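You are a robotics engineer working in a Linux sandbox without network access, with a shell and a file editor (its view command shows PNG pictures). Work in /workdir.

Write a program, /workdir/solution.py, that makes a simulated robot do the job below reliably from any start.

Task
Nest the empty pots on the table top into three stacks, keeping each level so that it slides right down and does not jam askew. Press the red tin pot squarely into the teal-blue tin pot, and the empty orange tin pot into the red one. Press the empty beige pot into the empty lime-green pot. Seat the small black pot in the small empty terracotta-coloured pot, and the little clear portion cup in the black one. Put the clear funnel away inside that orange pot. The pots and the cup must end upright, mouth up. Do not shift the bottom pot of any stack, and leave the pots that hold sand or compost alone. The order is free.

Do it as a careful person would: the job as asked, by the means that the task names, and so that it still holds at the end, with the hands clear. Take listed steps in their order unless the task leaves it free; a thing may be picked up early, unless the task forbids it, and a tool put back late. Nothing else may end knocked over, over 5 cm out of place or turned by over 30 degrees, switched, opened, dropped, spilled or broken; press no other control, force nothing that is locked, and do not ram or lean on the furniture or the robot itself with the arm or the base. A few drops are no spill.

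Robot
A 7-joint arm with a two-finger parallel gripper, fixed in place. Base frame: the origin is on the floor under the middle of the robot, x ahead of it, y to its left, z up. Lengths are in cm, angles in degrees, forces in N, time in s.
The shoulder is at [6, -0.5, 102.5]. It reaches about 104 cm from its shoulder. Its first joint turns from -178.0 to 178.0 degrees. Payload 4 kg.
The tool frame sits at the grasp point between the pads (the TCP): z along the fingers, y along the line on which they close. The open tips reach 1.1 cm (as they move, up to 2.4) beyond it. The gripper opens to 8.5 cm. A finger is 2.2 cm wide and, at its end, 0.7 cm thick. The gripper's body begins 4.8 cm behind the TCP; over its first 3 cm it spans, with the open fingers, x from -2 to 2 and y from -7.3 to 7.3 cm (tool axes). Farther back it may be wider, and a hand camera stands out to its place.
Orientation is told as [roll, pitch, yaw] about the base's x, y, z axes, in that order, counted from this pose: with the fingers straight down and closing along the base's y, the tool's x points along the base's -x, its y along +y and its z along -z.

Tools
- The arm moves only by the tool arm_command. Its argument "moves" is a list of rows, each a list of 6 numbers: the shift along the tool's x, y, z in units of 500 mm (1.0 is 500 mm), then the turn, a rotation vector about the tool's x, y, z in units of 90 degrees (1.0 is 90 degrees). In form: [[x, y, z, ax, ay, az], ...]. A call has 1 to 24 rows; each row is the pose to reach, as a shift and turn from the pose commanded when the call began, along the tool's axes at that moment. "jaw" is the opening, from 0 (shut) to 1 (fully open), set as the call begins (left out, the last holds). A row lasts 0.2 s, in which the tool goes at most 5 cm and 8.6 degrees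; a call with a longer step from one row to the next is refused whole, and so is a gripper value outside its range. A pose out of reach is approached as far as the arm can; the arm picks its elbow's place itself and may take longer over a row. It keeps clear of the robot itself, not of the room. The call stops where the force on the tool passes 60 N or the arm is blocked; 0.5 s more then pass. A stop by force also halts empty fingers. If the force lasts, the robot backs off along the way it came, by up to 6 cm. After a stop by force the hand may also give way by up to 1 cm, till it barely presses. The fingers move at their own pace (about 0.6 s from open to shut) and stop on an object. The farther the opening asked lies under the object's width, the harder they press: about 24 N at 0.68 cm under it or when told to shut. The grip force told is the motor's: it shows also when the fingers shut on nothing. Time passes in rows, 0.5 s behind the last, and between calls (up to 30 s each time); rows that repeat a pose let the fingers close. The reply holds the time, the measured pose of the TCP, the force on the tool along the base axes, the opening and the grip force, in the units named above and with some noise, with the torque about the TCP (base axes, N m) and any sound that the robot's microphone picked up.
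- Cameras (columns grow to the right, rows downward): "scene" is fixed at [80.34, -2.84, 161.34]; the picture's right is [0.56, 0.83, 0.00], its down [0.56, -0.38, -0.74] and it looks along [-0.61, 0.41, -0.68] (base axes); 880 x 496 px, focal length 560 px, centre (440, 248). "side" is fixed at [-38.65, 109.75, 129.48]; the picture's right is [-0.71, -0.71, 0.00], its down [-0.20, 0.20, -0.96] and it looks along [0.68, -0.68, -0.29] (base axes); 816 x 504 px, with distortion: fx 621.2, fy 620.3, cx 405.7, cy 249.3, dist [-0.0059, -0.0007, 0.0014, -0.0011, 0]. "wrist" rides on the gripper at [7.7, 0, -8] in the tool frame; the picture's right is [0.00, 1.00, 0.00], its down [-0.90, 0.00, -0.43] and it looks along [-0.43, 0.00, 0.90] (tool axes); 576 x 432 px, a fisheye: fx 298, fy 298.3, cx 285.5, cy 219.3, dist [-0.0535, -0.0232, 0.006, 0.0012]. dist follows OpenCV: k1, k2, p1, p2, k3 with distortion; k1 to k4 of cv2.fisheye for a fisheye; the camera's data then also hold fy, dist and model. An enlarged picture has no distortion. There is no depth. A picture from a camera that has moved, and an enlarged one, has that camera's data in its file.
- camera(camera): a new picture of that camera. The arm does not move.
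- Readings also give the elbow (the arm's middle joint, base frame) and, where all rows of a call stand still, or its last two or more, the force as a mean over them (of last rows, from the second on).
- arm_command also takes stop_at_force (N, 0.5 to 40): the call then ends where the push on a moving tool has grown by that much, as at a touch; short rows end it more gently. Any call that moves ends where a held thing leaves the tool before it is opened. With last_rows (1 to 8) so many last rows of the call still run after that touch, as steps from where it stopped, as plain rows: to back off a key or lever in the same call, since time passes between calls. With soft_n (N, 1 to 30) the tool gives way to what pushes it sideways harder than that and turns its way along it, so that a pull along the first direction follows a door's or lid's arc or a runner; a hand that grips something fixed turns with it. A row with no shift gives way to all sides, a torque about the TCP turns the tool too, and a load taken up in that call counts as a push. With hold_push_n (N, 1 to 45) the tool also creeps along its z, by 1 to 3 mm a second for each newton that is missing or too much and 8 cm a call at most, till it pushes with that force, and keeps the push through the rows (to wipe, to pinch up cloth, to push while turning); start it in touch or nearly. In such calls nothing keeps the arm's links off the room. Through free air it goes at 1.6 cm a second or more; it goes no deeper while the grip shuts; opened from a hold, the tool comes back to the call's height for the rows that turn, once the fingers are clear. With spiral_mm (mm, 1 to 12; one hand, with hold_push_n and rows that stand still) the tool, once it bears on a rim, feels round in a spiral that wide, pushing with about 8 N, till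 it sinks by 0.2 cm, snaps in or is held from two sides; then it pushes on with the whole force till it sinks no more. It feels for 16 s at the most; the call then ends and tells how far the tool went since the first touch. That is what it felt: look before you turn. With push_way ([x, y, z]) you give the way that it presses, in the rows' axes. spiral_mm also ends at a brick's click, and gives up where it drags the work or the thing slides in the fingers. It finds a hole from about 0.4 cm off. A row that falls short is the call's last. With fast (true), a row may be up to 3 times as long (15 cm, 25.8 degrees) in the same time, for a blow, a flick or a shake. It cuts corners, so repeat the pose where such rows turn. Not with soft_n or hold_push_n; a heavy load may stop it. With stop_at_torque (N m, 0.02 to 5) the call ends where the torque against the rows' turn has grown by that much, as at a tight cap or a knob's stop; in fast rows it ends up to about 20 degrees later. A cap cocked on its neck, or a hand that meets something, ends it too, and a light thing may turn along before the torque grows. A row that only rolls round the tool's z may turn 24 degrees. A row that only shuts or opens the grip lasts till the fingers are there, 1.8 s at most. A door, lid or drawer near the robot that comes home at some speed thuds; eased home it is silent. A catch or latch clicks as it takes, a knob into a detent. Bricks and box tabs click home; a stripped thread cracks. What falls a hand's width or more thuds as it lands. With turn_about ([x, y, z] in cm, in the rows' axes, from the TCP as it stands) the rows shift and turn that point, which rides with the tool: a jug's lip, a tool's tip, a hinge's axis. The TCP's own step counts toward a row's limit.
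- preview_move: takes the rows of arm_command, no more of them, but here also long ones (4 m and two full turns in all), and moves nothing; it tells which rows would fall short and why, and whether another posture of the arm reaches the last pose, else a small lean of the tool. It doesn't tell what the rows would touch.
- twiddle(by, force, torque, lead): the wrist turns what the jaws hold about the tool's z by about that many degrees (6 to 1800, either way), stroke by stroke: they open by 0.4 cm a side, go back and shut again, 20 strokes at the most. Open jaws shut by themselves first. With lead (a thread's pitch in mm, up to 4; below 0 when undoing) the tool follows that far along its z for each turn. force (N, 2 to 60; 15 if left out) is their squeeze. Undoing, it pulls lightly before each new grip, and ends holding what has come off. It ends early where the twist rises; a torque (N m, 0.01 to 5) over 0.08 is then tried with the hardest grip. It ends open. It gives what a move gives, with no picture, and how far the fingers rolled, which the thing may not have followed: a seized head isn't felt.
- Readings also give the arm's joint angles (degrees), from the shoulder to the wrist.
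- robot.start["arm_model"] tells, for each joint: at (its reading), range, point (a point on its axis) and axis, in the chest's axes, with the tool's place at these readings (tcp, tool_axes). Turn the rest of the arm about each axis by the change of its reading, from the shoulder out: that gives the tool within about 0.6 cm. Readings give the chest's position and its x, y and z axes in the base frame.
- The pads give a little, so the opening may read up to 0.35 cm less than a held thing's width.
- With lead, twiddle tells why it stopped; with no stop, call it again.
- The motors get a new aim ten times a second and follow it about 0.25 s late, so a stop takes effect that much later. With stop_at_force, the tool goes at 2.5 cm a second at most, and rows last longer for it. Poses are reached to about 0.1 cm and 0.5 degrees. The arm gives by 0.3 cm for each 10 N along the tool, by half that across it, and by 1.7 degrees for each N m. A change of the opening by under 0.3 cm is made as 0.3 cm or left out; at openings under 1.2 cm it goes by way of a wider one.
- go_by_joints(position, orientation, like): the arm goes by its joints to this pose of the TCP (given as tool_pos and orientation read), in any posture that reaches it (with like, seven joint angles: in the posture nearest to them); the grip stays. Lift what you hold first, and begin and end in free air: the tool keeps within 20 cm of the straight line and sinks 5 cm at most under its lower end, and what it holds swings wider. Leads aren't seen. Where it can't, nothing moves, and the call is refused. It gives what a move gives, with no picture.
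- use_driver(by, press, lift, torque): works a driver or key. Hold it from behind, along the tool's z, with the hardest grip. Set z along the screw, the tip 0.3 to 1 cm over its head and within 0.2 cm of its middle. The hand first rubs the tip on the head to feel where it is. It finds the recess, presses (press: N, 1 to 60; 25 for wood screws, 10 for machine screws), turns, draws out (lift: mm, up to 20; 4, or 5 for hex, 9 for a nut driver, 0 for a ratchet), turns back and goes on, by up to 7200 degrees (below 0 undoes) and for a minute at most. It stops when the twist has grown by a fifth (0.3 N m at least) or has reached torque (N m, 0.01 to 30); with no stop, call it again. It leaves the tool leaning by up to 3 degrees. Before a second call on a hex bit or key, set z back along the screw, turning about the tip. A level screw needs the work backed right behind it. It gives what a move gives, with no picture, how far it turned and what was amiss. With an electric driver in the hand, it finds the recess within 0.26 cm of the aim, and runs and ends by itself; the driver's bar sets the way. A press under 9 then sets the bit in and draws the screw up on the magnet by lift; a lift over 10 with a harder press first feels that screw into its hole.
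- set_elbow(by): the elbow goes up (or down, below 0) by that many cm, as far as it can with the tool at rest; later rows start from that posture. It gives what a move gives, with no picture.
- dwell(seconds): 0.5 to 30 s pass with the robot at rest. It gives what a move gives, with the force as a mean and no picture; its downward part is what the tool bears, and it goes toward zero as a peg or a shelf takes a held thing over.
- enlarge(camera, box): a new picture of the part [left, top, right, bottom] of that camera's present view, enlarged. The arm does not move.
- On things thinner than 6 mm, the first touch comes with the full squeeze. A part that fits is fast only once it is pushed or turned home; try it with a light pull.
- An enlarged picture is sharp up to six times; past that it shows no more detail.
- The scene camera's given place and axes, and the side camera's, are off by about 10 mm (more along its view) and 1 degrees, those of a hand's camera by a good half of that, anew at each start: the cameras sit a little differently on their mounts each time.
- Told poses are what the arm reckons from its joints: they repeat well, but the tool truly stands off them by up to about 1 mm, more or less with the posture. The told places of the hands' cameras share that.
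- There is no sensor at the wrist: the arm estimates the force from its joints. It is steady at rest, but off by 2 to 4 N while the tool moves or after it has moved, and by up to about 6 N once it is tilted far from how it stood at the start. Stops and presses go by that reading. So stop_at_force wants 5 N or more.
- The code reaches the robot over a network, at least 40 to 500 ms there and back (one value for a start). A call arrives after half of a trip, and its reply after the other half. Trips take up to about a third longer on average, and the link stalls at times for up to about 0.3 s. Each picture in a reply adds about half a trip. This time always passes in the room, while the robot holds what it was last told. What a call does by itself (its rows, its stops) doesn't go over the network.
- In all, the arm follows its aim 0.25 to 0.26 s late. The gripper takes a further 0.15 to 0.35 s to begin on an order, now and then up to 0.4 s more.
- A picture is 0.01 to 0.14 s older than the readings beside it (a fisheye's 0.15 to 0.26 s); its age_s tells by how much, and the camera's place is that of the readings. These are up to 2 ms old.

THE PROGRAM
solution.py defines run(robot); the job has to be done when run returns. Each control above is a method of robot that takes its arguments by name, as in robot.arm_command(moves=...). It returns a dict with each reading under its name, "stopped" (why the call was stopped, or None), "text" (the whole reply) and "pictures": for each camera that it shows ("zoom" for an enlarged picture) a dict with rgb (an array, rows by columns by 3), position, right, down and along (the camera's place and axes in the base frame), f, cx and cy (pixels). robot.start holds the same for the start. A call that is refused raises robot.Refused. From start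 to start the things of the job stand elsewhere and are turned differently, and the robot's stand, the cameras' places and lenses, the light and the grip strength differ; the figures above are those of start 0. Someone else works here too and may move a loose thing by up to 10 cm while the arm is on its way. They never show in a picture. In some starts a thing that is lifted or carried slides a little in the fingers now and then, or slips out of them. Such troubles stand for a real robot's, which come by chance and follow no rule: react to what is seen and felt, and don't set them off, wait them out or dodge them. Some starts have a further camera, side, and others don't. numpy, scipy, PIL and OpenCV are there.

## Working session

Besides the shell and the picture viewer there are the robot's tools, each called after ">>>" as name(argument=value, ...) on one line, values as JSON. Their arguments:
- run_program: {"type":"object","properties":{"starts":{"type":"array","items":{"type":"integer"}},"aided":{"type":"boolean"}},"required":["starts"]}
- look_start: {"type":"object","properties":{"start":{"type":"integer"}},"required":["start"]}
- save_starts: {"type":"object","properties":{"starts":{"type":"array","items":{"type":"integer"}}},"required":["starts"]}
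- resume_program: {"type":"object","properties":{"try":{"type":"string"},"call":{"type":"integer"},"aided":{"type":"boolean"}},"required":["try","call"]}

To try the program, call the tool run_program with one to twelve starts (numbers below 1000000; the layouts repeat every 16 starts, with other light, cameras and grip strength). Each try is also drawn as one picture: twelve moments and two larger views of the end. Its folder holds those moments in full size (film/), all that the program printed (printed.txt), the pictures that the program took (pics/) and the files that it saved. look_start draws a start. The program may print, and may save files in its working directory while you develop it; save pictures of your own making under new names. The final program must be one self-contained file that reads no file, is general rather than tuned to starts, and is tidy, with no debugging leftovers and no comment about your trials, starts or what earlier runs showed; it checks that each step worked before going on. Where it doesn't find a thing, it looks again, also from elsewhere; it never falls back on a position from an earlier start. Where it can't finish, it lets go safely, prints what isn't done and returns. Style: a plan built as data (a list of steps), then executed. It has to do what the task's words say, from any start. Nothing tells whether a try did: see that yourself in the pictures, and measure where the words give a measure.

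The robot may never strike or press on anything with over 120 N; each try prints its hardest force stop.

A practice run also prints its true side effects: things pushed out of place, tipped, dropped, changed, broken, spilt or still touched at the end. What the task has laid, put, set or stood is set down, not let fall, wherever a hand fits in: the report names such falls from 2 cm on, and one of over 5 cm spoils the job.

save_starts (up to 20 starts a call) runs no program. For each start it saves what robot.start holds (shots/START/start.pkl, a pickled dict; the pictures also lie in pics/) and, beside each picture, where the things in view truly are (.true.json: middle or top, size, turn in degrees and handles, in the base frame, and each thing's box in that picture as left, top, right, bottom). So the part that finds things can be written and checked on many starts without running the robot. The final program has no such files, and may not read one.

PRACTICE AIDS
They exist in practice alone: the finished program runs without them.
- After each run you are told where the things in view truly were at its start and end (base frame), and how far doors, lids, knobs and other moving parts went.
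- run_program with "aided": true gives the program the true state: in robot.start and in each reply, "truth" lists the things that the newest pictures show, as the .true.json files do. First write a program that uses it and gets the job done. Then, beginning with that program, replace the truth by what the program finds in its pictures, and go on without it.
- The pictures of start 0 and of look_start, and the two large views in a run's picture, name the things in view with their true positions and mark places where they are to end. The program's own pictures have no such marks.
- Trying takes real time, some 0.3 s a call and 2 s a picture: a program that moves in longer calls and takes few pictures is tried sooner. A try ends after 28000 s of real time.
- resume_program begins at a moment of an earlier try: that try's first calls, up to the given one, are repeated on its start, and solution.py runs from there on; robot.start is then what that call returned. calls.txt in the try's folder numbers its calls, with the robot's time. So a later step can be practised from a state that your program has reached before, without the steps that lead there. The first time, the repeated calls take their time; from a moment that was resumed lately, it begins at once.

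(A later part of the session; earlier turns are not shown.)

```bash
cd /workdir; cat src/30_vision.py
```

```text
# ------------------------------------------------------------------ pictures

def hand_hulls(opening):
    """Corner points, in the tool frame, of the parts of the hand that hide things."""
    half, tip = opening / 2, tip_reach(opening)
    finger = [(half - 0.2, tip + 0.2), (half + 1.6, tip + 0.2), (half - 0.2, tip - 4.5),
              (half + 1.6, tip - 4.5)]
    linkage = [(half - 0.2, tip - 3.6), (half + 3.2, tip - 3.8), (7.3, -6.0), (0.3, -6.8)]
    parts = [(1.25, finger), (1.9, linkage), (3.0, [(0, -6.2), (4.5, -6.2), (0, -7), (4.5, -7)])]
    return [np.array([(x, side * y, z) for x in (-width, width) for y, z in corners])
            for width, corners in parts for side in (-1, 1)]


def sample(image, uv):
    """The image's values at these pixels; zero outside it."""
    flat = uv.reshape(-1, 2).astype(np.float32)
    padded = np.pad(flat, ((0, -len(flat) % 512), (0, 0))).reshape(-1, 512, 2)
    values = cv2.remap(image, padded, None, cv2.INTER_LINEAR)
    return values.reshape((-1,) + image.shape[2:])[:len(flat)].reshape(uv.shape[:-1] + image.shape[2:])


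def edge_field(image):
    """Colour edges as (strength squared, and that times the cosine and sine of twice their normal)."""
    gx, gy = (cv2.Sobel(image, cv2.CV_32F, *order) / 8 for order in ((1, 0), (0, 1)))
    return np.dstack([(gx * gx + gy * gy).sum(2), (gx * gx - gy * gy).sum(2), (2 * gx * gy).sum(2)])


class View:
    """A picture with its camera."""

    def __init__(self, picture):
        u, _, vt = np.linalg.svd(np.array([picture[k] for k in ("right", "down", "along")], float).T)
        self.told = self.pose = make_pose(picture["position"], u @ vt)
        self.focal = np.array([picture["f"], picture.get("fy", picture["f"])])
        self.centre = np.array([picture["cx"], picture["cy"]])
        self.fisheye = picture["dist"] if picture.get("model") == "fisheye" else None
        rgb = picture["rgb"].astype(np.float32) / 255
        self.lab = cv2.cvtColor(rgb, cv2.COLOR_RGB2Lab)
        self.hsv = cv2.cvtColor(cv2.blur(rgb, (3, 3)), cv2.COLOR_RGB2HSV)
        self.clear = np.pad(np.ones(np.array(rgb.shape[:2]) - 6, np.float32), 3)
        if self.fisheye is not None:
            rows, columns = np.indices(rgb.shape[:2])
            self.clear *= np.hypot(columns - self.centre[0], rows - self.centre[1]) < self.focal[0]
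        self._edges, self._colours = {}, {}

    @property
    def eye(self):
        return self.pose[:3, 3]

    def project(self, points, camera=None):
        camera = self.pose if camera is None else camera
        q = (points - camera[:3, 3]) @ camera[:3, :3]
        if self.fisheye is None:
            return q[..., :2] / np.maximum(q[..., 2:], 0.1) * self.focal + self.centre
        r = np.maximum(np.hypot(q[..., 0], q[..., 1]), 1e-9)
        angle = np.minimum(np.arctan2(r, q[..., 2]), 1.4)
        bent = angle * np.polyval([*self.fisheye[::-1], 1], angle ** 2)
        return q[..., :2] * (bent / r)[..., None] * self.focal + self.centre

    def hide(self, points):
        """Leave out the part of the picture that a body with these corner points covers."""
        pixels = np.clip(self.project(points), -5000, 5000).astype(np.int32)
        hull = cv2.convexHull(pixels)
        cv2.fillConvexPoly(self.clear, hull, 0)
        cv2.polylines(self.clear, [hull], True, 0, 7)

    def pixels_per_cm(self, point):
        return self.focal[0] / norm(point - self.eye)

    def coloured(self, name):
        """1 where the picture has this thing's colour."""
        if name not in self._colours:
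            hue, saturation, value = COLOURS[name]
            h, s, v = cv2.split(self.hsv)
            self._colours[name] = (((h - hue[0]) % 360 <= hue[1] - hue[0])
                                   & (saturation[0] <= s) & (s <= saturation[1])
                                   & (value[0] <= v) & (v <= value[1])).astype(np.float32)
        return self._colours[name]

    def edges(self, uv, normals, blur):
        """The colour's slope across and along lines with these normals."""
        blur = max(0.7, round(2 * blur) / 2)
        if blur not in self._edges:
            self._edges[blur] = edge_field(cv2.GaussianBlur(self.lab, None, blur)) * blur
        field = sample(self._edges[blur], uv)
        nx, ny = normals[..., 0], normals[..., 1]
        turned_part = field[..., 1] * (nx * nx - ny * ny) + field[..., 2] * 2 * nx * ny
        return (np.sqrt(np.maximum(field[..., 0] + sign * turned_part, 0) / 2) for sign in (1, -1))


# ------------------------------------------------- finding things on a level

class Chart:
    """A square of the table, drawn from straight above."""

    def __init__(self, middle, half, cell):
        self.cell = cell
        steps = np.arange(-half, half + cell / 2, cell)
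        self.xy = np.dstack(np.meshgrid(middle[0] + steps, middle[1] + steps))

    def _cast(self, view, height):
        """For the cells at this height: their pixels, how well they are seen, and their colours."""
        points = np.dstack([self.xy, np.full(self.xy.shape[:2], height)])
        uv = view.project(points).astype(np.float32)
        rays = view.eye - points
        steep = np.maximum(rays[..., 2], 0) ** 2 / (rays ** 2).sum(2)
        seen = cv2.erode(cv2.remap(view.clear, uv, None, cv2.INTER_NEAREST), None) * steep
        blur = max(0.6, 0.35 * self.cell * view.focal[0] / max(view.eye[2] - height, 5))
        lab = cv2.remap(cv2.GaussianBlur(view.lab, None, blur), uv, None, cv2.INTER_LINEAR)
        return uv, seen.astype(np.float32), lab

    def _smooth(self, image, width):
        return cv2.GaussianBlur(image, None, width / self.cell)

    def rings(self, views, name, radius, height, spread=0.3):
        """For each cell, from 0 to 1: how much it looks like the middle of this thing's rim."""
        total = 0
        for view in views:
            uv, seen, lab = self._cast(view, height)
            field = edge_field(lab)
            colour = cv2.remap(view.coloured(name), uv, None, cv2.INTER_LINEAR)
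            layers = np.dstack([np.ones_like(seen), field[..., 1:] / (field[..., :1] + 4), colour])
            total = total + layers * seen[..., None]
        seen, way_cos, way_sin, colour = cv2.split(total)
        reach = math.ceil((radius + 2 * spread) / self.cell)
        y, x = np.mgrid[-reach:reach + 1, -reach:reach + 1] * self.cell
        r, angle = np.hypot(x, y), 2 * np.arctan2(y, x)
        ring, disc = np.exp(-0.5 * ((r - radius) / spread) ** 2), r < 0.85 * radius

        def mean(image, kernel, signs=1):
            return cv2.filter2D(image, -1, kernel * signs / kernel.sum(), borderType=cv2.BORDER_CONSTANT)

        edge = mean(way_cos, ring, np.cos(angle)) + mean(way_sin, ring, np.sin(angle))
        filled = mean(colour, disc) / (mean(seen, disc) + 0.05)
        return np.maximum(edge, 0) / (mean(seen, ring) + 0.15) * filled

    def bluish(self, views, height):
        """How much bluer each cell is than the pale table around it, as clear plastic is."""
        total = weight = 0
        for view in views:
            _, seen, lab = self._cast(view, height)
            light, a, b = cv2.split(lab)
            seen *= cv2.erode(((light > 35) & (abs(a) < 10) & (abs(b - 7) < 18)).astype(np.uint8), None)
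            around = self._smooth(b * seen, 3) / (self._smooth(seen, 3) + 1e-3)
            total, weight = total + np.clip(around - b, -4, 4) * seen, weight + seen
        return self._smooth(total, 0.9) / (self._smooth(weight, 0.9) + 0.1 * len(views))

    def free_space(self, views, height):
        """For each cell: its distance from all that hides the bare table at this height."""
        votes = 0
        for view in views:
            _, seen, lab = self._cast(view, height)
            pale = (seen > 0.3) & (lab[..., 0] > 45) & (np.hypot(lab[..., 1], lab[..., 2]) < 30)
            if pale.any():
                votes = votes + pale * (norm(lab[..., 1:] - np.median(lab[pale, 1:], 0), axis=2) < 11)
        bare = cv2.medianBlur((votes + np.zeros(self.xy.shape[:2]) >= 2).astype(np.uint8), 5)
        return cv2.distanceTransform(np.pad(bare[1:-1, 1:-1], 1), cv2.DIST_L2, 5) * self.cell

    def read(self, image, points):
        return sample(image, (points[..., :2] - self.xy[0, 0]) / self.cell)

    def peaks(self, scores, apart, least, count):
        """The best cells as (score, xy), this far apart."""
        scores, found = scores.copy(), []
        while len(found) < count and scores.max() > least:
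            row, column = np.unravel_index(scores.argmax(), scores.shape)
            found.append((scores[row, column], self.xy[row, column]))
            cv2.circle(scores, (int(column), int(row)), int(apart / self.cell), 0, -1)
        return found


# --------------------------------------------------------- fitting outlines

@dataclass
class Outline:
    """Points of a body that show as edges, in its own frame; a thin band has two edges."""
    points: np.ndarray
    outward: np.ndarray     # across the edge, square to the line of sight
    tangents: np.ndarray
    half_width: np.ndarray
    weights: np.ndarray     # of the outer and the inner edge

    def __add__(self, other):
        return Outline(*(np.concatenate([getattr(self, k), getattr(other, k)]) for k in vars(self)))


def band_outline(eye, radius, height, width, weights, count=72):
    """A round bead of this width, given by the circle through its middle."""
    angles = np.arange(count) * 360 / count
    points, tangents = heading(angles) * radius + UP * height, heading(angles + 90)
    outward = unit(np.cross(points - eye, tangents)) * math.copysign(1, eye[2] - height)
    return Outline(points, outward, tangents, np.full(count, width / 2), np.ones((count, 2)) * weights)


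def side_outline(eye, low, high, count):
    """The two sides of a cone between the circles low and high, each (height, radius)."""
    slope = (high[1] - low[1]) / (high[0] - low[0])
    grazing = (low[1] + slope * (eye[2] - low[0])) / max(math.hypot(eye[0], eye[1]), 1e-6)
    count = count if abs(grazing) < 0.95 else 0
    turn = math.degrees(math.acos(np.clip(grazing, -1, 1)))
    out = heading(azimuth(eye) + np.repeat([turn, -turn], count))
    t = np.tile((np.arange(count) + 0.5) / max(count, 1), 2)[:, None]
    return Outline(out * (low[1] + t * (high[1] - low[1])) + UP * (low[0] + t * (high[0] - low[0])),
                   unit(out - slope * UP), unit(UP + slope * out), np.zeros(2 * count),
                   np.full((2 * count, 2), 0.5))


def outline(name, eye):
    """What a camera at this point of the body's frame sees of its edges."""
    if name == "funnel":
        mouth, shoulder, neck, tip = FUNNEL_PROFILE
        return (band_outline(eye, mouth[1] - 0.1, 0.1, 0.2, 0.5, 36)
                + side_outline(eye, shoulder, neck, 10) + side_outline(eye, neck, tip, 8)
                + band_outline(eye, tip[1], tip[0], 0.0, 0.5, 6))
    shape = SHAPES[name]
    weights = (0.5, 0.5) if name == "cup" else (0.65, 0.35)
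    return band_outline(eye, shape.radius - shape.rim / 2, -shape.rim / 2, shape.rim, weights)


class Trace:
    """A body's outline in a view, for one pose or for many that lie near each other."""

    def __init__(self, view, name, poses, blur):
        poses = np.asarray(poses).reshape(-1, 4, 4)
        middle = poses[len(poses) // 2]
        self.view, self.name = view, name
        self.line = line = outline(name, transform(inv(middle), view.eye))
        self.blur = blur * view.pixels_per_cm(middle[:3, 3])
        self.uv = view.project(transform(poses, line.points))
        way, outward = ((view.project(transform(middle, line.points + 0.05 * direction))
                         - self.uv[len(poses) // 2]) / 0.05 for direction in (line.tangents, line.outward))
        normals = unit(way)[:, ::-1] * [1, -1]
        scale = (normals * outward).sum(1, keepdims=True)
        self.normals, self.scale = normals * np.sign(scale), np.abs(scale) + 1e-6
        self.visible = sample(view.clear, self.uv) > 0.99

    def _pixels(self, shift):
        return self.uv + self.normals * self.scale * shift

    def _response(self, shift, measure):
        """A measure of the edges under the outline, when this is moved outward by shift (cm)."""
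        total = 0
        for sign, weights in zip((1, -1), self.line.weights.T):
            uv = self._pixels(shift + sign * self.line.half_width[:, None])
            total = total + weights * measure(*self.view.edges(uv, self.normals, self.blur))
        inside = sample(self.view.coloured(self.name), self._pixels(shift - 0.25))
        return total * (0.3 + 0.7 * inside)

    def agreement(self):
        """For each pose: how many visible points lie on an edge with the right colour inside."""
        agree = self._response(0, lambda across, along: (across - along) / (across + along + 1.0))
        return (agree * self.visible).sum(1)

    def matches(self, reach):
        """The best edges within reach (cm): body points, pixels, normals (in cm) and weights."""
        shifts = np.linspace(-reach, reach, 25)
        strength = self._response(shifts[:, None, None],
                                  lambda across, along: np.sqrt(np.maximum(across - along, 0)))
        strength *= 1 - 0.3 * (shifts[:, None] / reach) ** 2
        best = np.clip(strength.argmax(0), 1, len(shifts) - 2)
        before, peak, after = (np.take_along_axis(strength, best[None] + k, 0)[0] for k in (-1, 0, 1))
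        part = np.clip(0.5 * (after - before) / np.maximum(2 * peak - before - after, 1e-6), -1, 1)
        pixels = self._pixels((shifts[best] + part * (shifts[1] - shifts[0]))[:, None])[0]
        keep = self.visible[0] & (peak >= np.maximum(before, after))
        return (self.line.points[keep], pixels[keep], (self.normals / self.scale)[keep],
                (peak / (peak + 1.5))[keep])


def support(views, name, poses, blur=0.05):
    """For each pose: the share of its visible outline that the views bear out."""
    traces = [Trace(view, name, poses, blur) for view in views]
    return sum(t.agreement() for t in traces) / (sum(t.visible.sum(1) for t in traces) + 8)


def best_shift(views, name, pose, half, step):
    """The best level shift of this pose on a grid, as (support, pose)."""
    steps = np.arange(-half, half + step / 2, step)
    poses = np.array([moved(pose, (x, y, 0)) for x in steps for y in steps])
    scores = support(views, name, poses, step / 3)
    return scores.max(), poses[scores.argmax()]


def best_fit(fits):
    return max(fits, key=lambda fit: fit[0])


def nudged(pose, change):
    """The pose after a shift (cm) along the base's axes and a turn (degrees) about its origin."""
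    turn = Rotation.from_rotvec(change[3:], degrees=True).as_matrix()
    return make_pose(pose[:3, 3] + change[:3], turn @ pose[:3, :3])


def fit_outlines(sightings, model, spreads, reaches):
    """Fit parameters, expected within spreads of zero, to the edges of (view, name) sightings.

    model(parameters, view, name) gives the camera's pose and the body's.
    """
    values = np.zeros(len(spreads))
    for reach in reaches:
        found = []
        for view, name in sightings:
            view.pose, pose = model(values, view, name)
            found.append((view, name, *Trace(view, name, pose, reach / 10).matches(reach)))

        def errors(trial):
            parts = [0.06 * trial / spreads]
            for view, name, points, pixels, normals, weights in found:
                camera, pose = model(trial, view, name)
                misses = view.project(transform(pose, points), camera) - pixels
                parts.append(weights * (misses * normals).sum(1))
            return np.concatenate(parts)

        values = least_squares(errors, values, loss="cauchy", f_scale=reach / 6, x_scale=spreads,
                               max_nfev=12).x
    return values


def refined(views, name, pose, freedom, reach):
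    """The pose fitted to the views, as (support, pose); freedom is the spread of each nudge."""
    free = np.flatnonzero(freedom)

    def model(values, view=views[0], _=name):
        return view.pose, nudged(pose, values @ np.eye(6)[free])

    reaches = [r for r in (1.3, 0.8, 0.5, 0.3, 0.2) if r <= reach]
    values = fit_outlines([(view, name) for view in views], model, np.array(freedom)[free], reaches)
    fitted = model(values)[1]
    return support(views, name, fitted)[0], fitted
```

```bash
cd /workdir; cat src/40_world.py
```

```text
# ------------------------------------------------------- what stands where

POTS = [name for name in SHAPES if name != "cup"]
LANDMARKS = ("teal", "red", "lime")
# Each view of the survey: the camera's place and its target, as (distance, azimuth from the
# pots' side of the robot), and the turn of the picture.
SURVEY = (((42, -25), (42, -25), 0), ((62, -22), (62, -22), -60), ((62, -35), (58, -10), -90),
          ((38, -8), (62, -8), -100), ((66, 0), (44, 0), 0), ((62, 8), (62, 8), 70),
          ((42, 22), (42, 22), 100), ((62, 35), (58, 10), 90), ((64, 27), (64, 27), 0))
SURVEY_HEIGHT = 45.0
REACH = 88.0            # from the shoulder; the hand cannot work at things farther out
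STRAY = 13.0            # how far from its last place a thing is sought first


def around_robot(distance, angle, height):
    return SHOULDER * [1, 1, 0] + distance * heading(angle) + height * UP


def enough_support(name):
    return 0.3 if name in POTS else 0.22


class World:
    """The table, the terrariums and the things of the job, as the wrist camera finds them.

    A pot's pose is that of its mouth's middle.  The funnel's z runs from its mouth to its spout.
    """

    def __init__(self, robot, arm):
        self.robot, self.arm = robot, arm
        self.camera = inv(arm.pose) @ View(robot.start["pictures"]["wrist"]).told
        self.mount = np.eye(4)      # how the camera truly sits, against what is told
        self.table = self.middle = None
        self.overview = []
        self.jars = []
        self.poses = {}
        self.within = {}            # for each thing put away: the pot that it is in
        self.lost = set()           # things that may not be where they were last seen
        self.held = self.hold = None    # the thing in the hand, and its pose in the tool frame

    # ---- the model

    def resting(self, name, xy):
        """The pose of a thing that stands on the table here."""
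        return make_pose((xy[0], xy[1], self.table + (SHAPES[name].height if name in SHAPES else 0)))

    def lying_funnel(self, xy, yaw):
        axis = heading(yaw) * cos(FUNNEL_REST) - UP * sin(FUNNEL_REST)
        cone = np.array([xy[0], xy[1], self.table + 2.37])
        return make_pose(cone - 1.6 * axis, tool_axes(heading(yaw + 90), axis))

    def stack(self, name):
        """This thing and the pots that it is in."""
        return [name] + (self.stack(self.within[name]) if name in self.within else [])

    def update(self, name, pose):
        if name in self.poses and level_distance(origin(pose), origin(self.poses[name])) > 1.5:
            for lower in self.stack(name)[1:]:
                self.poses[lower][:2, 3] = pose[:2, 3]
        self.poses[name] = pose
        self.lost.discard(name)

    def cylinders(self, skip=()):
        found = [(x, y, radius, self.table + height) for x, y in self.jars for radius, height in JAR_PROFILE]
        for name, pose in self.poses.items():
            if name in skip or name == self.held:
                continue
            if name in SHAPES:
                (x, y, top), radius = origin(pose), SHAPES[name].radius
            else:
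                x, y, _ = transform(pose, 2.5 * UP)
                radius, top = 4.0, pose[2, 3] + max(3.0, FUNNEL_LENGTH * pose[2, 2])
            found.append((x, y, radius + (10 if name in self.lost else 0), top))
        return found

    def room(self):
        """The room for travelling, with what the hand holds."""
        load = placed(self.hold, body_spheres(self.held)) if self.held else None
        return Room(self.cylinders(), self.table + CLUTTER_HEIGHT, self.arm.opening, load)

    def workroom(self, opening, *names):
        """The room for the bare hand while it works at these things."""
        skip = [member for name in names for member in self.stack(name)]
        return Room(self.cylinders(skip), self.table, opening)

    # ---- taking pictures

    def look(self):
        self.arm.rest()
        view = View(self.robot.camera(camera="wrist")["pictures"]["wrist"])
        view.pose = view.told @ self.mount
        for hull in hand_hulls(self.arm.opening):
            view.hide(transform(self.arm.pose, hull))
        return view

    def sight(self, eye, target, spin):
        """The tool's pose with the camera at eye, the target above the fingers and its top toward spin."""
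        along = unit(target - eye)
        right = unit(np.cross(along, heading(spin)))
        along = rotation(right, -8) @ along
        return make_pose(eye, np.stack([right, np.cross(along, right), along], 1)) @ inv(self.camera)

    def look_from(self, eye, target, spin, room):
        """A view from high up, turned as near to spin as the arm allows; None if it cannot."""
        outward = azimuth(eye - SHOULDER)
        poses = np.array([self.sight(eye, target, outward + spin * part) for part in np.linspace(1, 0, 6)])
        for pose in poses[room.comfort(poses) > 0][:1]:
            self.arm.travel(pose, room)
            return self.look()
        return None

    def look_at(self, target, earlier=(), slant=0):
        """A close view of a point, about this far off the vertical and unlike the earlier ones."""
        room = self.room()
        ways = [UP] + [UP * cos(off) + heading(side) * sin(off)
                       for off in (18, 36) for side in range(0, 360, 40)]
        poses, costs = [], []
        for way, distance in itertools.product(ways, (24, 31, 39)):
            eye = target + distance * way
            hidden = room.distance(target + np.linspace(5, distance, 12)[:, None] * way, -math.inf).min() < 2
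            alike = sum(max(0, 20 + slant - angle_between(way, view.eye - target)) for view in earlier)
            for spin in range(0, 360, 30):
                poses.append(self.sight(eye, target, spin))
                costs.append(distance / 6 + abs(angle_between(way, UP) - slant) / 12 + alike / 6 + 4 * hidden)
        poses = np.array(poses)
        scores = room.comfort(poses) - costs - abs(twist(self.arm.pose, poses)) / 150
        if scores.max() == -math.inf:
            raise StepFailed("there is no place to look from")
        self.arm.travel(poses[scores.argmax()], room)
        return self.look()

    # ---- the first survey

    def survey(self):
        """Find the table, the pots and the terrariums, and calibrate the camera."""
        self.find_table()
        self.overview = self.sweep()
        self.table = self.level(self.overview, self.middle, self.table + np.arange(-3, 3.1))[1]
        for name in POTS:
            for xy in self.spots(name, self.overview, self.middle, 55)[:1]:
                self.poses[name] = self.resting(name, xy)
        self.calibrate(self.overview)
        self.find_jars()
        close = []
        for name in ("red", "orange", "teal"):
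            for _ in range(2 * (name in self.poses)):
                close.append(self.look_at(origin(self.poses[name]), close, slant=36))
        self.calibrate(self.overview + close)
        self.find_jars()

    def level(self, views, middle, tables):
        """Of these heights for the table, the one at which the bright pots show best."""
        chart = Chart(middle, 45, 0.45)
        results = []
        for table in tables:
            maps = [chart.rings(views, name, SHAPES[name].radius, table + SHAPES[name].height, 0.4)
                    for name in LANDMARKS]
            scores, places = zip(*(chart.peaks(scores, 0, -1, 1)[0] for scores in maps))
            results.append((sorted(scores)[1], table, np.average(places, 0, np.add(scores, 1e-6) ** 4),
                            sum(scores)))
        return max(results, key=lambda result: result[3])[:3]

    def find_table(self):
        """Look round at the height of the start until the bright pots are in view."""
        start = origin(self.arm.pose)
        room = Room([], start[2] - 4, FULL_OPENING)
        views = []
        for turn in (0, 40, -40, 80, -80):
            angle = azimuth(start - SHOULDER) + turn
            target = around_robot(50, angle, start[2] - 25)
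            views += filter(None, [self.look_from(around_robot(44, angle, start[2] + 14), target, 0, room)])
            if len(views) > 1:
                score, self.table, self.middle = self.level(views, target, start[2] - np.arange(24, 46, 1.5))
                if score > 0.35:
                    return
        raise StepFailed("the pots are not to be seen")

    def sweep(self):
        """Views of all the table that is in reach, from above the terrariums."""
        side = azimuth(self.middle - SHOULDER[:2])
        floor = self.table + (CLUTTER_HEIGHT if self.jars else JAR_PROFILE[-1][1] + 2)
        room = Room(self.cylinders(), floor, self.arm.opening)
        views = [self.look_from(around_robot(eye[0], side + eye[1], self.table + SURVEY_HEIGHT),
                                around_robot(target[0], side + target[1], self.table + 3), spin, room)
                 for eye, target, spin in SURVEY]
        return [view for view in views if view]

    def calibrate(self, views):
        """Fit the camera's mount, the table's height and the pots' places to the rims seen."""
        names = list(self.poses)
        sightings = [(view, name) for view in views for name in names
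                     if Trace(view, name, self.poses[name], 0.1).visible.mean() > 0.5
                     and angle_between(view.eye - origin(self.poses[name]), UP) < 45]
        mount = functools.lru_cache(1)(lambda *change: self.mount @ nudged(np.eye(4), np.array(change)))

        def model(values, view, name):
            shift = values[7:].reshape(-1, 2)[names.index(name)]
            return view.told @ mount(*values[:6]), moved(self.poses[name], (*shift, values[6]))

        spreads = np.array([0.5, 0.5, 1.0] + [0.6] * 3 + [2.0] + [1.0, 1.0] * len(names))
        values = fit_outlines(sightings, model, spreads, (1.6, 1.0, 0.6, 0.35, 0.25))
        self.poses = {name: model(values, views[0], name)[1] for name in names}
        self.mount, self.table = mount(*values[:6]), self.table + values[6]
        for view in views:
            view.pose = view.told @ self.mount

    def find_jars(self):
        chart = Chart(self.middle, 66, 0.3)
        scores = chart.rings(self.overview, "terrarium", 11.15, self.table + 7, 0.35)
        self.jars = [xy for _, xy in chart.peaks(scores, 18, 0.12, 6)]

    # ---- finding a thing

    def spots(self, name, views, middle, half):
        """The places in this square where the thing most likely is, the best first."""
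        chart = Chart(middle, half, 0.3)
        if name == "funnel":
            scores = chart.bluish(views, self.table + 2)
        else:
            pose = self.poses[name] if name in self.within else self.resting(name, middle)
            scores = chart.rings(views, name, SHAPES[name].radius - 0.1, pose[2, 3])
        scores *= norm(chart.xy - SHOULDER[:2], axis=2) < REACH
        if name not in self.within:
            for x, y, radius, _ in self.cylinders(skip={name} | self.lost):
                scores *= norm(chart.xy - (x, y), axis=2) > radius + 1
        return [xy for _, xy in chart.peaks(scores, 4, 0.1, 4)]

    def match(self, name, views, pose, half=1.0):
        """The thing's best pose near this one, at the same height, as (support, pose)."""
        pose = best_shift(views, name, pose, half, 0.2)[1]
        turn = 8 if tilt(pose) > 45 else 0
        return refined(views, name, pose, (0.5, 0.5, 0, 0, 0, turn), 0.3)

    def match_at(self, name, views, xy):
        """The same for a place alone; the funnel may stand there or lie any way round."""
        if name in self.within:
            return self.match(name, views, make_pose((*xy, self.poses[name][2, 3])))
        if name in SHAPES:
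            return self.match(name, views, self.resting(name, xy))
        trials = [self.resting(name, xy)] + [self.lying_funnel(xy, yaw) for yaw in range(0, 360, 12)]
        rough = sorted((best_shift(views, name, pose, 2.4, 0.4) for pose in trials), key=lambda fit: -fit[0])
        return best_fit(self.match(name, views, pose, 0.4) for _, pose in rough[:4])

    def track(self, name, views):
        """Update a thing's pose if the views show it at or near its last place."""
        last = self.poses[name]
        score, pose = self.match(name, views, last)
        if score < 1.4 * enough_support(name) and (name in POTS or len(views) > 1):
            places = self.spots(name, views, origin(last), STRAY)[:3]
            score, pose = best_fit([(score, pose)] + [self.match_at(name, views, xy) for xy in places])
        if score >= enough_support(name):
            self.update(name, pose)
        return score >= enough_support(name)

    def inspect(self, name):
        """Look at the thing's last place from several sides until it is found there or nearby."""
        views = []
        for _ in range(3):
            views.append(self.look_at(origin(self.poses[name]), views))
            if (name in POTS or len(views) > 1) and self.track(name, views):
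                return True
        return False

    def locate(self, name):
        """Find a thing afresh: near its last place, else wherever a survey suggests."""
        if name in self.poses and self.inspect(name):
            return
        for renew in (False, True):
            if renew:
                self.overview = self.sweep()
            fits = [self.match_at(name, self.overview, xy)
                    for xy in self.spots(name, self.overview, self.middle, 55)]
            for _, pose in sorted(fits, key=lambda fit: -fit[0])[:3]:
                self.poses[name] = pose
                if self.inspect(name):
                    return
        self.lost.add(name)
        raise StepFailed(f"the {NAMES[name]} is not to be seen")

    def place(self, name):
        """The thing's pose; it is looked for first if that is in doubt."""
        if name in self.lost or name not in self.poses:
            self.locate(name)
        return self.poses[name].copy()

    def free_fit(self, name, views, pose, rises):
        """The fit of a thing that may stand higher or lower by one of these rises, and askew."""
        rough = best_fit(best_shift(views, name, moved(pose, rise * UP), 0.75, 0.25) for rise in rises)[1]
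        return best_fit(refined(views, name, rough, (0.4, 0.4, 0.5, 3, 3, 0), reach) for reach in (0.3, 0.8))

    def measure_held(self, view):
        """Update how the pot lies in the hand; it may have slid or swung."""
        score, pose = self.free_fit(self.held, [view], self.arm.pose @ self.hold, np.arange(-1.5, 0.4, 0.3))
        if score >= enough_support(self.held):
            self.hold = inv(self.arm.pose) @ pose

    def find_within(self, name, target, seat):
        """Look into the target; tells whether the thing is there, near its seat, and notes its pose."""
        mouth = make_pose(origin(seat) if name in POTS else origin(self.poses[target]))
        views = [self.look_at(origin(mouth), slant=36 * (name in POTS))]
        before = self.poses.get(name)
        self.poses[name], self.within[name] = seat, target
        if name in POTS:
            views.append(self.look_at(origin(mouth), views, slant=36))
            self.track(name, views)
            score, pose = self.free_fit(name, views, self.poses[name], np.arange(-0.6, 3, 0.3))
        else:
            score, pose = best_fit(self.match(name, views, moved(seat, rise * UP), 1.6) for rise in (0, 0.6))
        if score >= enough_support(name):
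            self.update(name, pose)
            return True
        del self.within[name]
        self.poses[name] = self.resting(name, origin(seat if before is None else before))
        self.lost.add(name)
        return False

    def bare_table(self):
        """A chart, and for each of its cells how much bare table there is around it."""
        chart = Chart(self.middle, 45, 0.3)
        return chart, chart.free_space(self.overview, self.table)
```

```bash
cd /workdir; cat src/50_job.py; cat dev/wrap.py; cat dev/lib.py; cat dev/ed.py
```

```text
# -------------------------------------------------------------------- the job

# How far each thing's mouth stands over that of the pot it belongs in, when it is right down.
RISE = {"red": 3.9, "orange": 2.2, "beige": 2.2, "black": 2.3, "cup": -1.7, "funnel": -13.0}
LIFT = 7.0
STANDING_LEAN = 33.0    # let go at this lean, the funnel settles on its mouth
ATTEMPTS = 5


@dataclass(frozen=True)
class Handling:
    """A way to hold a thing."""
    grips: list             # (tool pose in the thing's frame, cost)
    free: float             # the opening on the way in and out
    holding: float          # the opening that is asked for to hold it
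    hover: float            # from how far back the fingers go straight in
    leans: tuple = (0,)     # at which the thing may be put down


def pinching(name, depth):
    grips = [(rim_pinch(SHAPES[name], depth, flip, lean), (lean / 15) ** 2)
             for flip in (1, -1) for lean in (0, -12, 12, -22, 22)]
    return Handling(grips, 2.4 if SHAPES[name].radius > 5 else 2.0, 0.0, depth + 3)


# The fingers are too thick for the gap between the cup and its pot, so they spread inside it.
IN_THE_CUP = Handling([(centred_grip(-1.8, lean, roll), abs(lean) / 20 + abs(roll) / 10)
                       for lean in range(-24, 25, 4) for roll in (0, -5, 5)],
                      0.0, 2.5, 6.5, (0, -5, 5, -10, 10))
ACROSS_THE_FUNNEL = Handling([(funnel_grip(lean), abs(lean - 24) / 15) for lean in (12, 18, 24, 30, 36)],
                             7.6, 5.0, 7.0)
BY_THE_SPOUT = Handling([(centred_grip(FUNNEL_LENGTH - 1.8), 0)], 3.0, 0.0, 5.0)


@dataclass(frozen=True)
class Step:
    text: str
    action: Callable
    check: Callable
    thing: str
    target: str
    force: float = 0.0


class Job:
    """The actions and checks that the plan is made of."""

    def __init__(self, robot):
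        self.arm = Arm(robot)
        self.world = World(robot, self.arm)
        self.handling = None
        self.taken_at = None

    # ---- choosing poses

    def best_pose(self, poses, scores, purpose):
        scores = scores - abs(twist(self.arm.pose, poses)) / 250
        if scores.max() == -math.inf:
            raise StepFailed("the hand has no room " + purpose)
        return poses[scores.argmax()]

    def seat(self, step):
        return make_pose(origin(self.world.poses[step.target]) + RISE[step.thing] * UP)

    def drop(self, step):
        """The way down from over the target's rim to the seat."""
        return (SHAPES[step.thing].height if step.thing in SHAPES else 0) + 1.5 - RISE[step.thing]

    def put_poses(self, step, handling, hold):
        """The tool's poses that seat the thing when it is held like this, with their scores."""
        seats = all_round(self.seat(step))
        poses = np.concatenate([seats @ leaning(lean) @ inv(hold) for lean in handling.leans])
        room = self.world.workroom(min(handling.free, 2.0) + handling.holding, step.thing, step.target)
        costs = np.repeat(np.abs(handling.leans) / 6, len(seats))
        return poses, room.comfort(poses, moved(poses, self.drop(step) * UP)) - costs

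    def pick_pose(self, step, handling):
        """The tool's pose for taking the thing such that it can be seated too."""
        room = self.world.workroom(max(handling.free, handling.holding), step.thing)
        places = all_round(self.world.poses[step.thing])
        poses, scores = [], []
        for grip, cost in handling.grips:
            picks = places @ grip
            poses.append(picks)
            scores.append(room.comfort(picks, backed_off(picks, handling.hover), moved(picks, LIFT * UP))
                          + self.put_poses(step, handling, inv(grip))[1].max() - cost)
        return self.best_pose(np.concatenate(poses), np.concatenate(scores), "to take it")

    def press_pose(self, step, handling):
        """The tool's pose for pressing on the rim, on its high side if it stands askew."""
        place = self.world.poses[step.thing]
        poses = np.concatenate([all_round(make_pose(origin(place))) @ grip for grip, _ in handling.grips])
        costs = np.repeat([cost for _, cost in handling.grips], len(poses) // len(handling.grips))
        higher = -(origin(poses) - origin(place))[:, :2] @ place[:2, 2]
        poses = moved(poses, higher[:, None] * UP)
        room = self.world.workroom(handling.free, step.thing)
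        scores = room.comfort(poses, backed_off(poses, handling.hover)) - costs + 5 * higher
        return self.best_pose(poses, scores, "to press it")

    def standing_poses(self, bare, hold):
        """The tool's poses that stand the funnel on bare table, with their scores."""
        world, (chart, space) = self.world, bare
        height = world.table + FUNNEL_PROFILE[0][1] * sin(STANDING_LEAN)
        room = Room(world.cylinders(skip=["funnel"]), -math.inf, ACROSS_THE_FUNNEL.free)
        all_poses, scores = [np.eye(4)[None]], [[-math.inf]]
        for _, xy in chart.peaks(space, 4, 4.5, 16):
            poses = all_round(make_pose((*xy, height))) @ leaning(STANDING_LEAN) @ inv(hold)
            centres = transform(poses, room.spheres[:, :3])
            clear = (np.maximum(centres[..., 2] - world.table - CLUTTER_HEIGHT, chart.read(space, centres))
                     - room.spheres[:, 3]).min(1)
            spout = all_round(world.resting("funnel", xy)) @ BY_THE_SPOUT.grips[0][0]
            all_poses.append(poses)
            scores.append(room.comfort(poses, backed_off(poses, LIFT), moved(poses, LIFT * UP))
                          + room.comfort(spout, moved(spout, LIFT * UP)).max()
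                          + np.minimum(clear, 2.0) + min(chart.read(space, xy), 8) / 2)
        return np.concatenate(all_poses), np.concatenate(scores)

    # ---- handling

    def hover_over(self, name, handling, choose):
        """Go to just short of the grip that choose() gives; gives that grip in the thing's frame."""
        arm, world = self.arm, self.world
        for again in (False, True, True, True):
            expected = world.place(name)
            grip = inv(expected) @ choose()
            arm.travel(backed_off(expected @ grip, handling.hover), world.room())
            seen = world.track(name, [world.look()])
            if not seen and not again:
                world.lost.add(name)
            elif np.less(pose_gap(expected, world.poses[name]), (1.5, 15)).all():
                return grip
        raise StepFailed("it does not stay in its place")

    def grasp(self, name, handling, choose):
        arm, world = self.arm, self.world
        self.handling = handling
        arm.set_jaw(handling.free)
        grip = self.hover_over(name, handling, choose)
        expected = world.poses[name]
        arm.go(backed_off(expected @ grip, handling.hover - 1))
        if arm.feel(expected @ grip):
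            raise StepFailed("the fingers met something on the way in")
        if name in POTS:
            seen = world.track(name, [world.look()])
            if not seen or pose_gap(expected, world.poses[name])[0] > 0.8:
                raise StepFailed("it is not between the fingers")
        arm.set_jaw(handling.holding)
        self.check_grip()

    def check_grip(self):
        """A grip from outside shows in the opening; one from inside does not."""
        squeezes = self.handling.holding < self.handling.free
        if squeezes and self.arm.opening < self.handling.holding + 0.12:
            raise StepFailed("the fingers are empty")

    def take(self, name, handling, choose):
        arm, world = self.arm, self.world
        self.grasp(name, handling, choose)
        world.held, world.hold = name, inv(arm.pose) @ world.poses[name]
        self.taken_at = arm.pose
        arm.go(moved(arm.pose, LIFT * UP), 1.0)
        self.check_grip()
        if name in POTS:
            world.measure_held(world.look())

    def sees_target(self, step):
        """Find the target's rim from over it, or else from a little aside."""
        arm, world = self.arm, self.world
        over, room = arm.pose, world.room()
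        asides = np.array([moved(over, 7 * heading(side) + 2 * UP) for side in range(0, 360, 72)])
        for pose in [over] + list(asides[room.comfort(asides) > 0]):
            if pose is not over:
                arm.travel(pose, room)
            view = world.look()
            if step.thing in POTS:
                world.measure_held(view)
            view.hide(transform(arm.pose @ world.hold, body_spheres(step.thing)[:, :3]))
            if world.track(step.target, [view]):
                return True
        world.lost.add(step.target)
        return False

    def carry_to(self, step):
        """Bring the thing over its target, level; gives the tool's pose that seats it."""
        arm, world = self.arm, self.world
        for _ in range(3):
            expected = origin(self.seat(step))
            goal = self.best_pose(*self.put_poses(step, self.handling, world.hold), "to put it in")
            arm.travel(moved(goal, self.drop(step) * UP), world.room())
            self.check_grip()
            if not self.sees_target(step):
                raise StepFailed(f"the {NAMES[step.target]} is not where it was")
            if level_distance(expected, origin(self.seat(step))) < 1.5:
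                axes = (goal @ world.hold)[:3, :3]
                if step.thing in POTS:
                    axes = rotation_onto(axes[:, 2], UP) @ axes
                goal = make_pose(origin(self.seat(step)), axes) @ inv(world.hold)
                over = moved(goal, self.drop(step) * UP)
                if pose_gap(arm.pose, over)[0] > 3:
                    arm.travel(over, world.room())
                else:
                    arm.go(over)
                return goal
        raise StepFailed(f"the {NAMES[step.target]} does not stay in its place")

    def lower(self, goal, leeway):
        """Feel the way down to the goal, which must be reached within the leeway."""
        self.arm.feel(goal)
        self.check_grip()
        if self.arm.pose[2, 3] > goal[2, 3] + leeway:
            raise StepFailed("it does not slide down")

    def let_go(self, opening, retreat):
        self.arm.set_jaw(opening)
        self.world.held = None
        self.arm.go(backed_off(self.arm.pose, retreat), 1.0)

    def leave_in(self, step, opening, retreat):
        self.world.poses[step.thing] = self.seat(step)
        self.world.within[step.thing] = step.target
        self.let_go(opening, retreat)

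    # ---- actions

    def nest(self, step):
        """Carry a pot into its target and press it home; if it is in already, press it again."""
        if step.thing in self.world.within:
            handling = pinching(step.thing, 1.4)
            self.grasp(step.thing, handling, lambda: self.press_pose(step, handling))
        else:
            self.world.place(step.target)
            # The outer finger has to stay above the target's rim.
            handling = pinching(step.thing, min(RISE[step.thing] - 0.4, 3.0))
            self.take(step.thing, handling, lambda: self.pick_pose(step, handling))
            self.lower(self.carry_to(step), 1.5)
        self.arm.press_down(step.force)
        self.leave_in(step, 1.8, handling.hover)

    def seat_cup(self, step):
        self.world.place(step.target)
        self.take("cup", IN_THE_CUP, lambda: self.pick_pose(step, IN_THE_CUP))
        self.lower(moved(self.carry_to(step), -0.3 * UP), 1.2)
        self.leave_in(step, IN_THE_CUP.free, LIFT)

    def stand_funnel(self):
        arm, world, handling = self.arm, self.world, ACROSS_THE_FUNNEL

        def choose():
            poses = np.array([world.poses["funnel"] @ grip for grip, _ in handling.grips])
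            room = Room(world.cylinders(skip=["funnel"]), -math.inf, handling.free)
            scores = room.comfort(poses, backed_off(poses, handling.hover), moved(poses, LIFT * UP))
            return self.best_pose(poses, scores - [cost for _, cost in handling.grips], "to take it")

        bare = world.bare_table()
        self.take("funnel", handling, choose)
        goal = self.best_pose(*self.standing_poses(bare, world.hold), "to stand it up")
        arm.travel(moved(goal, LIFT * UP), world.room())
        self.lower(goal, 1.5)
        world.poses["funnel"] = world.resting("funnel", origin(arm.pose @ world.hold))
        self.let_go(handling.free, LIFT)
        world.locate("funnel")

    def put_funnel_away(self, step):
        world = self.world
        world.place(step.target)
        if "funnel" not in world.poses:
            world.overview = world.sweep()
        if tilt(world.place("funnel")) > 45:
            self.stand_funnel()
        if tilt(world.place("funnel")) > 45:
            raise StepFailed("it does not stand")
        self.take("funnel", BY_THE_SPOUT, lambda: self.pick_pose(step, BY_THE_SPOUT))
        self.lower(moved(self.carry_to(step), -0.2 * UP), 1.5)
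        self.leave_in(step, 1.6, self.drop(step) - 2)

    # ---- checks

    def is_in(self, step):
        return self.world.find_within(step.thing, step.target, self.seat(step))

    def is_right_down(self, step):
        if not self.is_in(step):
            return False
        pose = self.world.poses[step.thing]
        return pose[2, 3] < self.seat(step)[2, 3] + 1.0 and tilt(pose) < 5

    # ---- running the plan

    def put_back(self):
        """Set the thing down where it was taken, or else straight below."""
        arm, world = self.arm, self.world
        try:
            seat = max((pose[2, 3] for name, pose in world.poses.items() if name != world.held
                        and level_distance(origin(pose), origin(arm.pose @ world.hold)) < 8), default=0)
            foot = transform(arm.pose @ world.hold, body_spheres(world.held)[:, :3])[:, 2].min()
            arm.go(moved(arm.pose, max(seat + 1.5 - foot, 0) * UP), 1.0)
            arm.travel(moved(self.taken_at, LIFT * UP), world.room())
            arm.feel(self.taken_at)
        except StepFailed:
            foot = transform(arm.pose @ world.hold, body_spheres(world.held)[:, :3])[:, 2].min()
            arm.feel(moved(arm.pose, (world.table + 0.3 - foot) * UP))

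    def recover(self, step):
        """After a failed attempt: set down what is held and draw the hand back."""
        arm, world = self.arm, self.world
        arm.rest(1.0)
        if world.held:
            with contextlib.suppress(StepFailed):
                self.check_grip()
                self.put_back()
            world.poses[world.held] = world.resting(world.held, origin(arm.pose @ world.hold))
            world.held = None
        if self.handling:
            world.lost.add(step.thing)
            arm.set_jaw(min(self.handling.free, arm.opening + 1.5))
            with contextlib.suppress(StepFailed):
                others = Room(world.cylinders(skip=world.lost), world.table + CLUTTER_HEIGHT, arm.opening)
                for _ in range(4):
                    if world.room().margins(arm.pose)[0] > 1 or others.margins(backed_off(arm.pose, 4))[1] < 0:
                        break
                    arm.go(backed_off(arm.pose, 4), 1.0)

    def carry_out(self, step):
        """Do a step and check it, as often as need be; tells whether it is done."""
        for _ in range(ATTEMPTS):
            self.handling = None
            try:
                slipped = step.thing in self.world.lost and step.target in self.world.poses
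                if not (slipped and step.check(self, step)):
                    step.action(self, step)
                    if not step.check(self, step):
                        raise StepFailed("it is not seen to be done")
                return True
            except StepFailed as failure:
                print(f"{step.text}: {failure}")
                self.recover(step)
        return False

    def withdraw(self):
        """Take the hand up and away from everything."""
        arm, world = self.arm, self.world
        out = azimuth(origin(arm.pose) - SHOULDER)
        poses = all_round(make_pose(around_robot(36, out, world.table + 36), HAND_DOWN))
        with contextlib.suppress(StepFailed):
            arm.travel(self.best_pose(poses, world.room().comfort(poses), "to withdraw"), world.room())


PLAN = [
    Step("press the red pot into the teal-blue one", Job.nest, Job.is_right_down, "red", "teal", 18),
    Step("press the orange pot into the red one", Job.nest, Job.is_right_down, "orange", "red", 18),
    Step("press the beige pot into the lime-green one", Job.nest, Job.is_right_down, "beige", "lime", 18),
    Step("seat the black pot in the terracotta one", Job.nest, Job.is_right_down, "black", "terracotta", 8),
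    Step("seat the cup in the black pot", Job.seat_cup, Job.is_in, "cup", "black"),
    Step("put the funnel away in the orange pot", Job.put_funnel_away, Job.is_in, "funnel", "orange"),
]


def run(robot):
    job = Job(robot)
    try:
        job.world.survey()
    except StepFailed as failure:
        print(f"Nothing is done: {failure}")
        return
    undone, unplaced = [], set()
    for step in PLAN:
        if unplaced & {step.thing, step.target} or not job.carry_out(step):
            undone.append(step.text)
            if step.thing not in job.world.within:
                unplaced.add(step.thing)
    job.withdraw()
    print("Not done: " + "; ".join(undone) if undone else "All steps are done.")


# ---- dev wrapper
import pickle,time,traceback
_L=open('log.txt','w')
def log(*a): print(*[np.round(x,2).tolist() if isinstance(x,(np.ndarray,float,np.floating)) else x for x in a],file=_L,flush=True)
KIND={'teal':('tin',13.2),'red':('tin',13.4),'orange':('tin',13.2),'lime':('fibre',11.0),'beige':('fibre',10.6),'terracotta':('spare',6.2),'black':('spare',6.2),'cup':('portion',4.2),'funnel':('funnel',None)}
SHOTS=[]; TAG=['start']; ST={}
def true_of(name,pose,truth=None):
    truth=truth or ST['truth']
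    if truth is None: return ''
    c=transform(pose,UP*(-SHAPES[name].height/2 if name in SHAPES else 4.0))
    T=[t for t in truth if t['name'].startswith(KIND[name][0]) and KIND[name][1] in (None,t['size'][2])]
    if not T: return '(no truth)'
    t=min(T,key=lambda t:norm(t['centre']-c))
    return f"err {np.round(c-t['centre'],2).tolist()} tilt {tilt(pose):.1f}/{t['tilt']}"
def wrapm(cls,meth,after=None,before=None):
    f=getattr(cls,meth)
    def g(self,*a,**k):
        TAG.append(meth+':'+','.join(x if isinstance(x,str) else x.thing for x in a if isinstance(x,(str,Step))))
        if before: before(self,*a,**k)
        try: r=f(self,*a,**k)
        finally: TAG.pop()
        if after: after(self,r,*a,**k)
        return r
    setattr(cls,meth,g); return g
def ind(): return f"{ST['time']:6.1f} #{len(SHOTS)-1:<3d}"+' '*len(TAG)
class Spy:
    def __init__(s,robot): s.r=robot; s.start=robot.start; s.Refused=robot.Refused; ST.update(truth=robot.start.get('truth'),time=0)
    def __getattr__(s,k):
        f=getattr(s.r,k)
        def g(**kw):
            r=f(**kw); ST['truth']=r.get('truth'); ST['time']=r.get('time',ST['time'])
            if k=='camera':
                w=ST['world']; p=r['pictures']['wrist']
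                SHOTS.append(dict(tag='/'.join(TAG[1:]),cam='wrist',pose=w.arm.pose,opening=w.arm.opening,truth=r.get('truth'),mount=w.mount,table=w.table,poses=dict(w.poses),held=(w.held,w.hold),jars=list(w.jars),pic={k:(cv2.imencode('.png',v)[1] if k=='rgb' else v) for k,v in p.items()}))
            elif 'time:' in r['text']:
                pre=r['text'][:r['text'].index('time:')].strip(); post=[r[k] for k in r if 'sound' in k or 'heard' in k]
                if post or r['stopped'] or (pre and 'changed by as much' not in pre): log(ind(),'!!',k,pre[:130],post or '',r['contact_force'])
            return r
        return g
def _fitlog(self,r,name,*a,**k): ST['fit']=r
wrapm(World,'match',lambda s,r,*a,**k: ST.setdefault('m',[]).append(r[0]))
wrapm(World,'track',lambda s,r,n,v: log(ind(),'track',n,len(v),r,np.array(ST['m'][:1]+sorted(ST['m'][1:])[::-1][:3]),origin(s.poses[n]),true_of(n,s.poses[n])),lambda *a: ST.update(m=[]))
wrapm(World,'free_fit',lambda s,r,n,v,p,_: log(ind(),'free',n,len(v),r[0],'shift',origin(r[1])-origin(p),true_of(n,r[1])))
wrapm(World,'find_within',lambda s,r,n,t,seat: log(ind(),'within',n,r,np.array(ST['m'][-2:]),'rise',s.poses[n][2,3]-s.poses[t][2,3],'off',level_distance(origin(s.poses[n]),origin(s.poses[t])),true_of(n,s.poses[n])))
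wrapm(World,'level',lambda s,r,*a: log(ind(),'level',*r))
wrapm(World,'calibrate',lambda s,r,v: log(ind(),'calibrate',len(v),'table',s.table,'mount',origin(s.mount),Rotation.from_matrix(s.mount[:3,:3]).as_rotvec(degrees=True),*[f"\n           {n} {np.round(origin(p),2).tolist()} {true_of(n,p)}" for n,p in s.poses.items() if len(v)>9]))
wrapm(World,'find_jars',lambda s,r: log(ind(),'jars',np.array(s.jars)))
wrapm(World,'spots',lambda s,r,n,v,m,h: h>20 and n not in POTS and log(ind(),'spots',n,np.array(r)))
for m in ('locate','inspect','sweep','find_table','look_at','measure_held'): wrapm(World,m,None,(lambda m:lambda s,*a,**k: m in('locate','sweep') and log(ind(),m,*a))(m))
def _pose(s,r,poses,scores,why):
    i=np.argmax((poses==r).all((1,2))); log(ind(),'pose',why,'score',scores[i],'of',int(np.isfinite(scores).sum()),'at',origin(r),'tilt',180-tilt(r))
wrapm(Job,'best_pose',_pose)
def _state(tag):
    def f(s,*a,**k):
        arm=getattr(s,'arm',s); w=ST['world']; l=arm.reading
        log(ind(),tag,'z',l['tool_pos'][2],'F',l['contact_force'],'w',l['gripper_width'],l['finger_force'],true_of(w.held,arm.pose@w.hold) if w.held else '')
    return f
for m in ('grasp','take','carry_to','lower'): wrapm(Job,m,_state(m))
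_arr=Arm._arrive
def _arrive(s,poses,*a,**k):
    try: return _arr(s,poses,*a,**k)
    except StepFailed:
        g=poses[-1]; log(ind(),'SHORT',np.array(pose_gap(s.pose,g)),'goal',origin(g),'x',g[:3,0],'z',g[:3,2],'room',posture(g[None])[2],'j',s.reading['joint angles'],'elbow',s.reading['elbow'],posture(g[None])[1],s.reading['text'][:200].replace('\n',' ')); raise
Arm._arrive=_arrive
wrapm(Arm,'press_down',_state('pressed'))
wrapm(Arm,'set_jaw',lambda s,r,w: 'let_go' in TAG[-1] and _state('opened')(s)); wrapm(Job,'let_go')
for m in ('hover_over','sees_target','stand_funnel','put_back'): wrapm(Job,m)
wrapm(Job,'recover',None,lambda s,st: log(ind(),'RECOVER',traceback.format_exc().strip().splitlines()[-1]))
wrapm(Job,'carry_out',lambda s,r,st: log(ind(),'==>',r,'cpu',round(time.process_time())),lambda s,st: log(ind(),'== STEP',st.text))
_init=World.__init__
def _i(s,*a): _init(s,*a); ST['world']=s
World.__init__=_i
_run=run
def run(robot):
    try: _run(Spy(robot))
    except Exception: log(traceback.format_exc()); print(traceback.format_exc())
    pickle.dump(SHOTS,open('shots.pkl','wb'))
import glob,sys,time
sys.path.insert(0,'/workdir/dev')
from data import *
for _f in sorted(glob.glob('/workdir/src/*.py')): exec(compile(open(_f).read(),_f,'exec'))
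np.set_printoptions(precision=2,suppress=True,linewidth=200)
def mkview(s,mount=np.eye(4)):
    v=View(s['pic']); v.pose=v.told@mount; v.rgb=s['pic']['rgb']; v.tag=s['tag']
    if s['cam']=='wrist':
        for h in hand_hulls(s['opening']): v.hide(transform(s['pose'],h))
    return v
def draw(v,items,zoom=1,gamma=1,mask=True):
    im=(255*(v.rgb[...,::-1]/255.)**gamma).astype(np.uint8); im=cv2.resize(im,None,fx=zoom,fy=zoom,interpolation=cv2.INTER_CUBIC)
    if mask:
        c,_=cv2.findContours(cv2.resize(v.clear,None,fx=zoom,fy=zoom).astype(np.uint8),cv2.RETR_LIST,cv2.CHAIN_APPROX_NONE); cv2.drawContours(im,c,-1,(255,255,0),1)
    for name,pose in items:
        t=Trace(v,name,pose,.05)
        for sg,col in ((1,(255,0,255)),(-1,(0,160,0))):
            for p in (t.uv+t.normals*t.scale*sg*t.line.half_width[:,None])[0][t.visible[0]]:
                cv2.circle(im,tuple((((p+.5)*zoom-.5)*8).astype(int).tolist()),8,col,-1,cv2.LINE_AA,3)
    return im
class FakeArm:
    def __init__(s,shot): s.pose=shot['pose']; s.opening=shot['opening']
def mkworld(shot):
    w=World.__new__(World); w.arm=FakeArm(shot); w.mount=shot['mount']; w.table=shot['table']; w.poses={k:v.copy() for k,v in shot['poses'].items()}; w.jars=shot['jars']; w.within={}; w.lost=set(); w.held,w.hold=shot['held']; w.overview=[]
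    w.camera=inv(shot['pose'])@View(shot['pic']).told; w.middle=np.mean([origin(w.poses[n])[:2] for n in ('teal','lime')],0) if 'lime' in w.poses else None
    return w
def mkjob(shot):
    j=Job.__new__(Job); j.world=mkworld(shot); j.arm=j.world.arm; return j
def sub(p,*pairs):
    s=open(p).read()
    for a,b in zip(pairs[::2],pairs[1::2]):
        assert a in s,(p,a); s=s.replace(a,b)
    open(p,'w').write(s)
def between(p,a,b,new):
    s=open(p).read(); i=s.index(a); j=s.index(b,i) if b else len(s); open(p,'w').write(s[:i]+new+s[j:])
H,A,V,W,J=('/workdir/src/'+n for n in ('10_head.py','20_arm.py','30_vision.py','40_world.py','50_job.py'))
```

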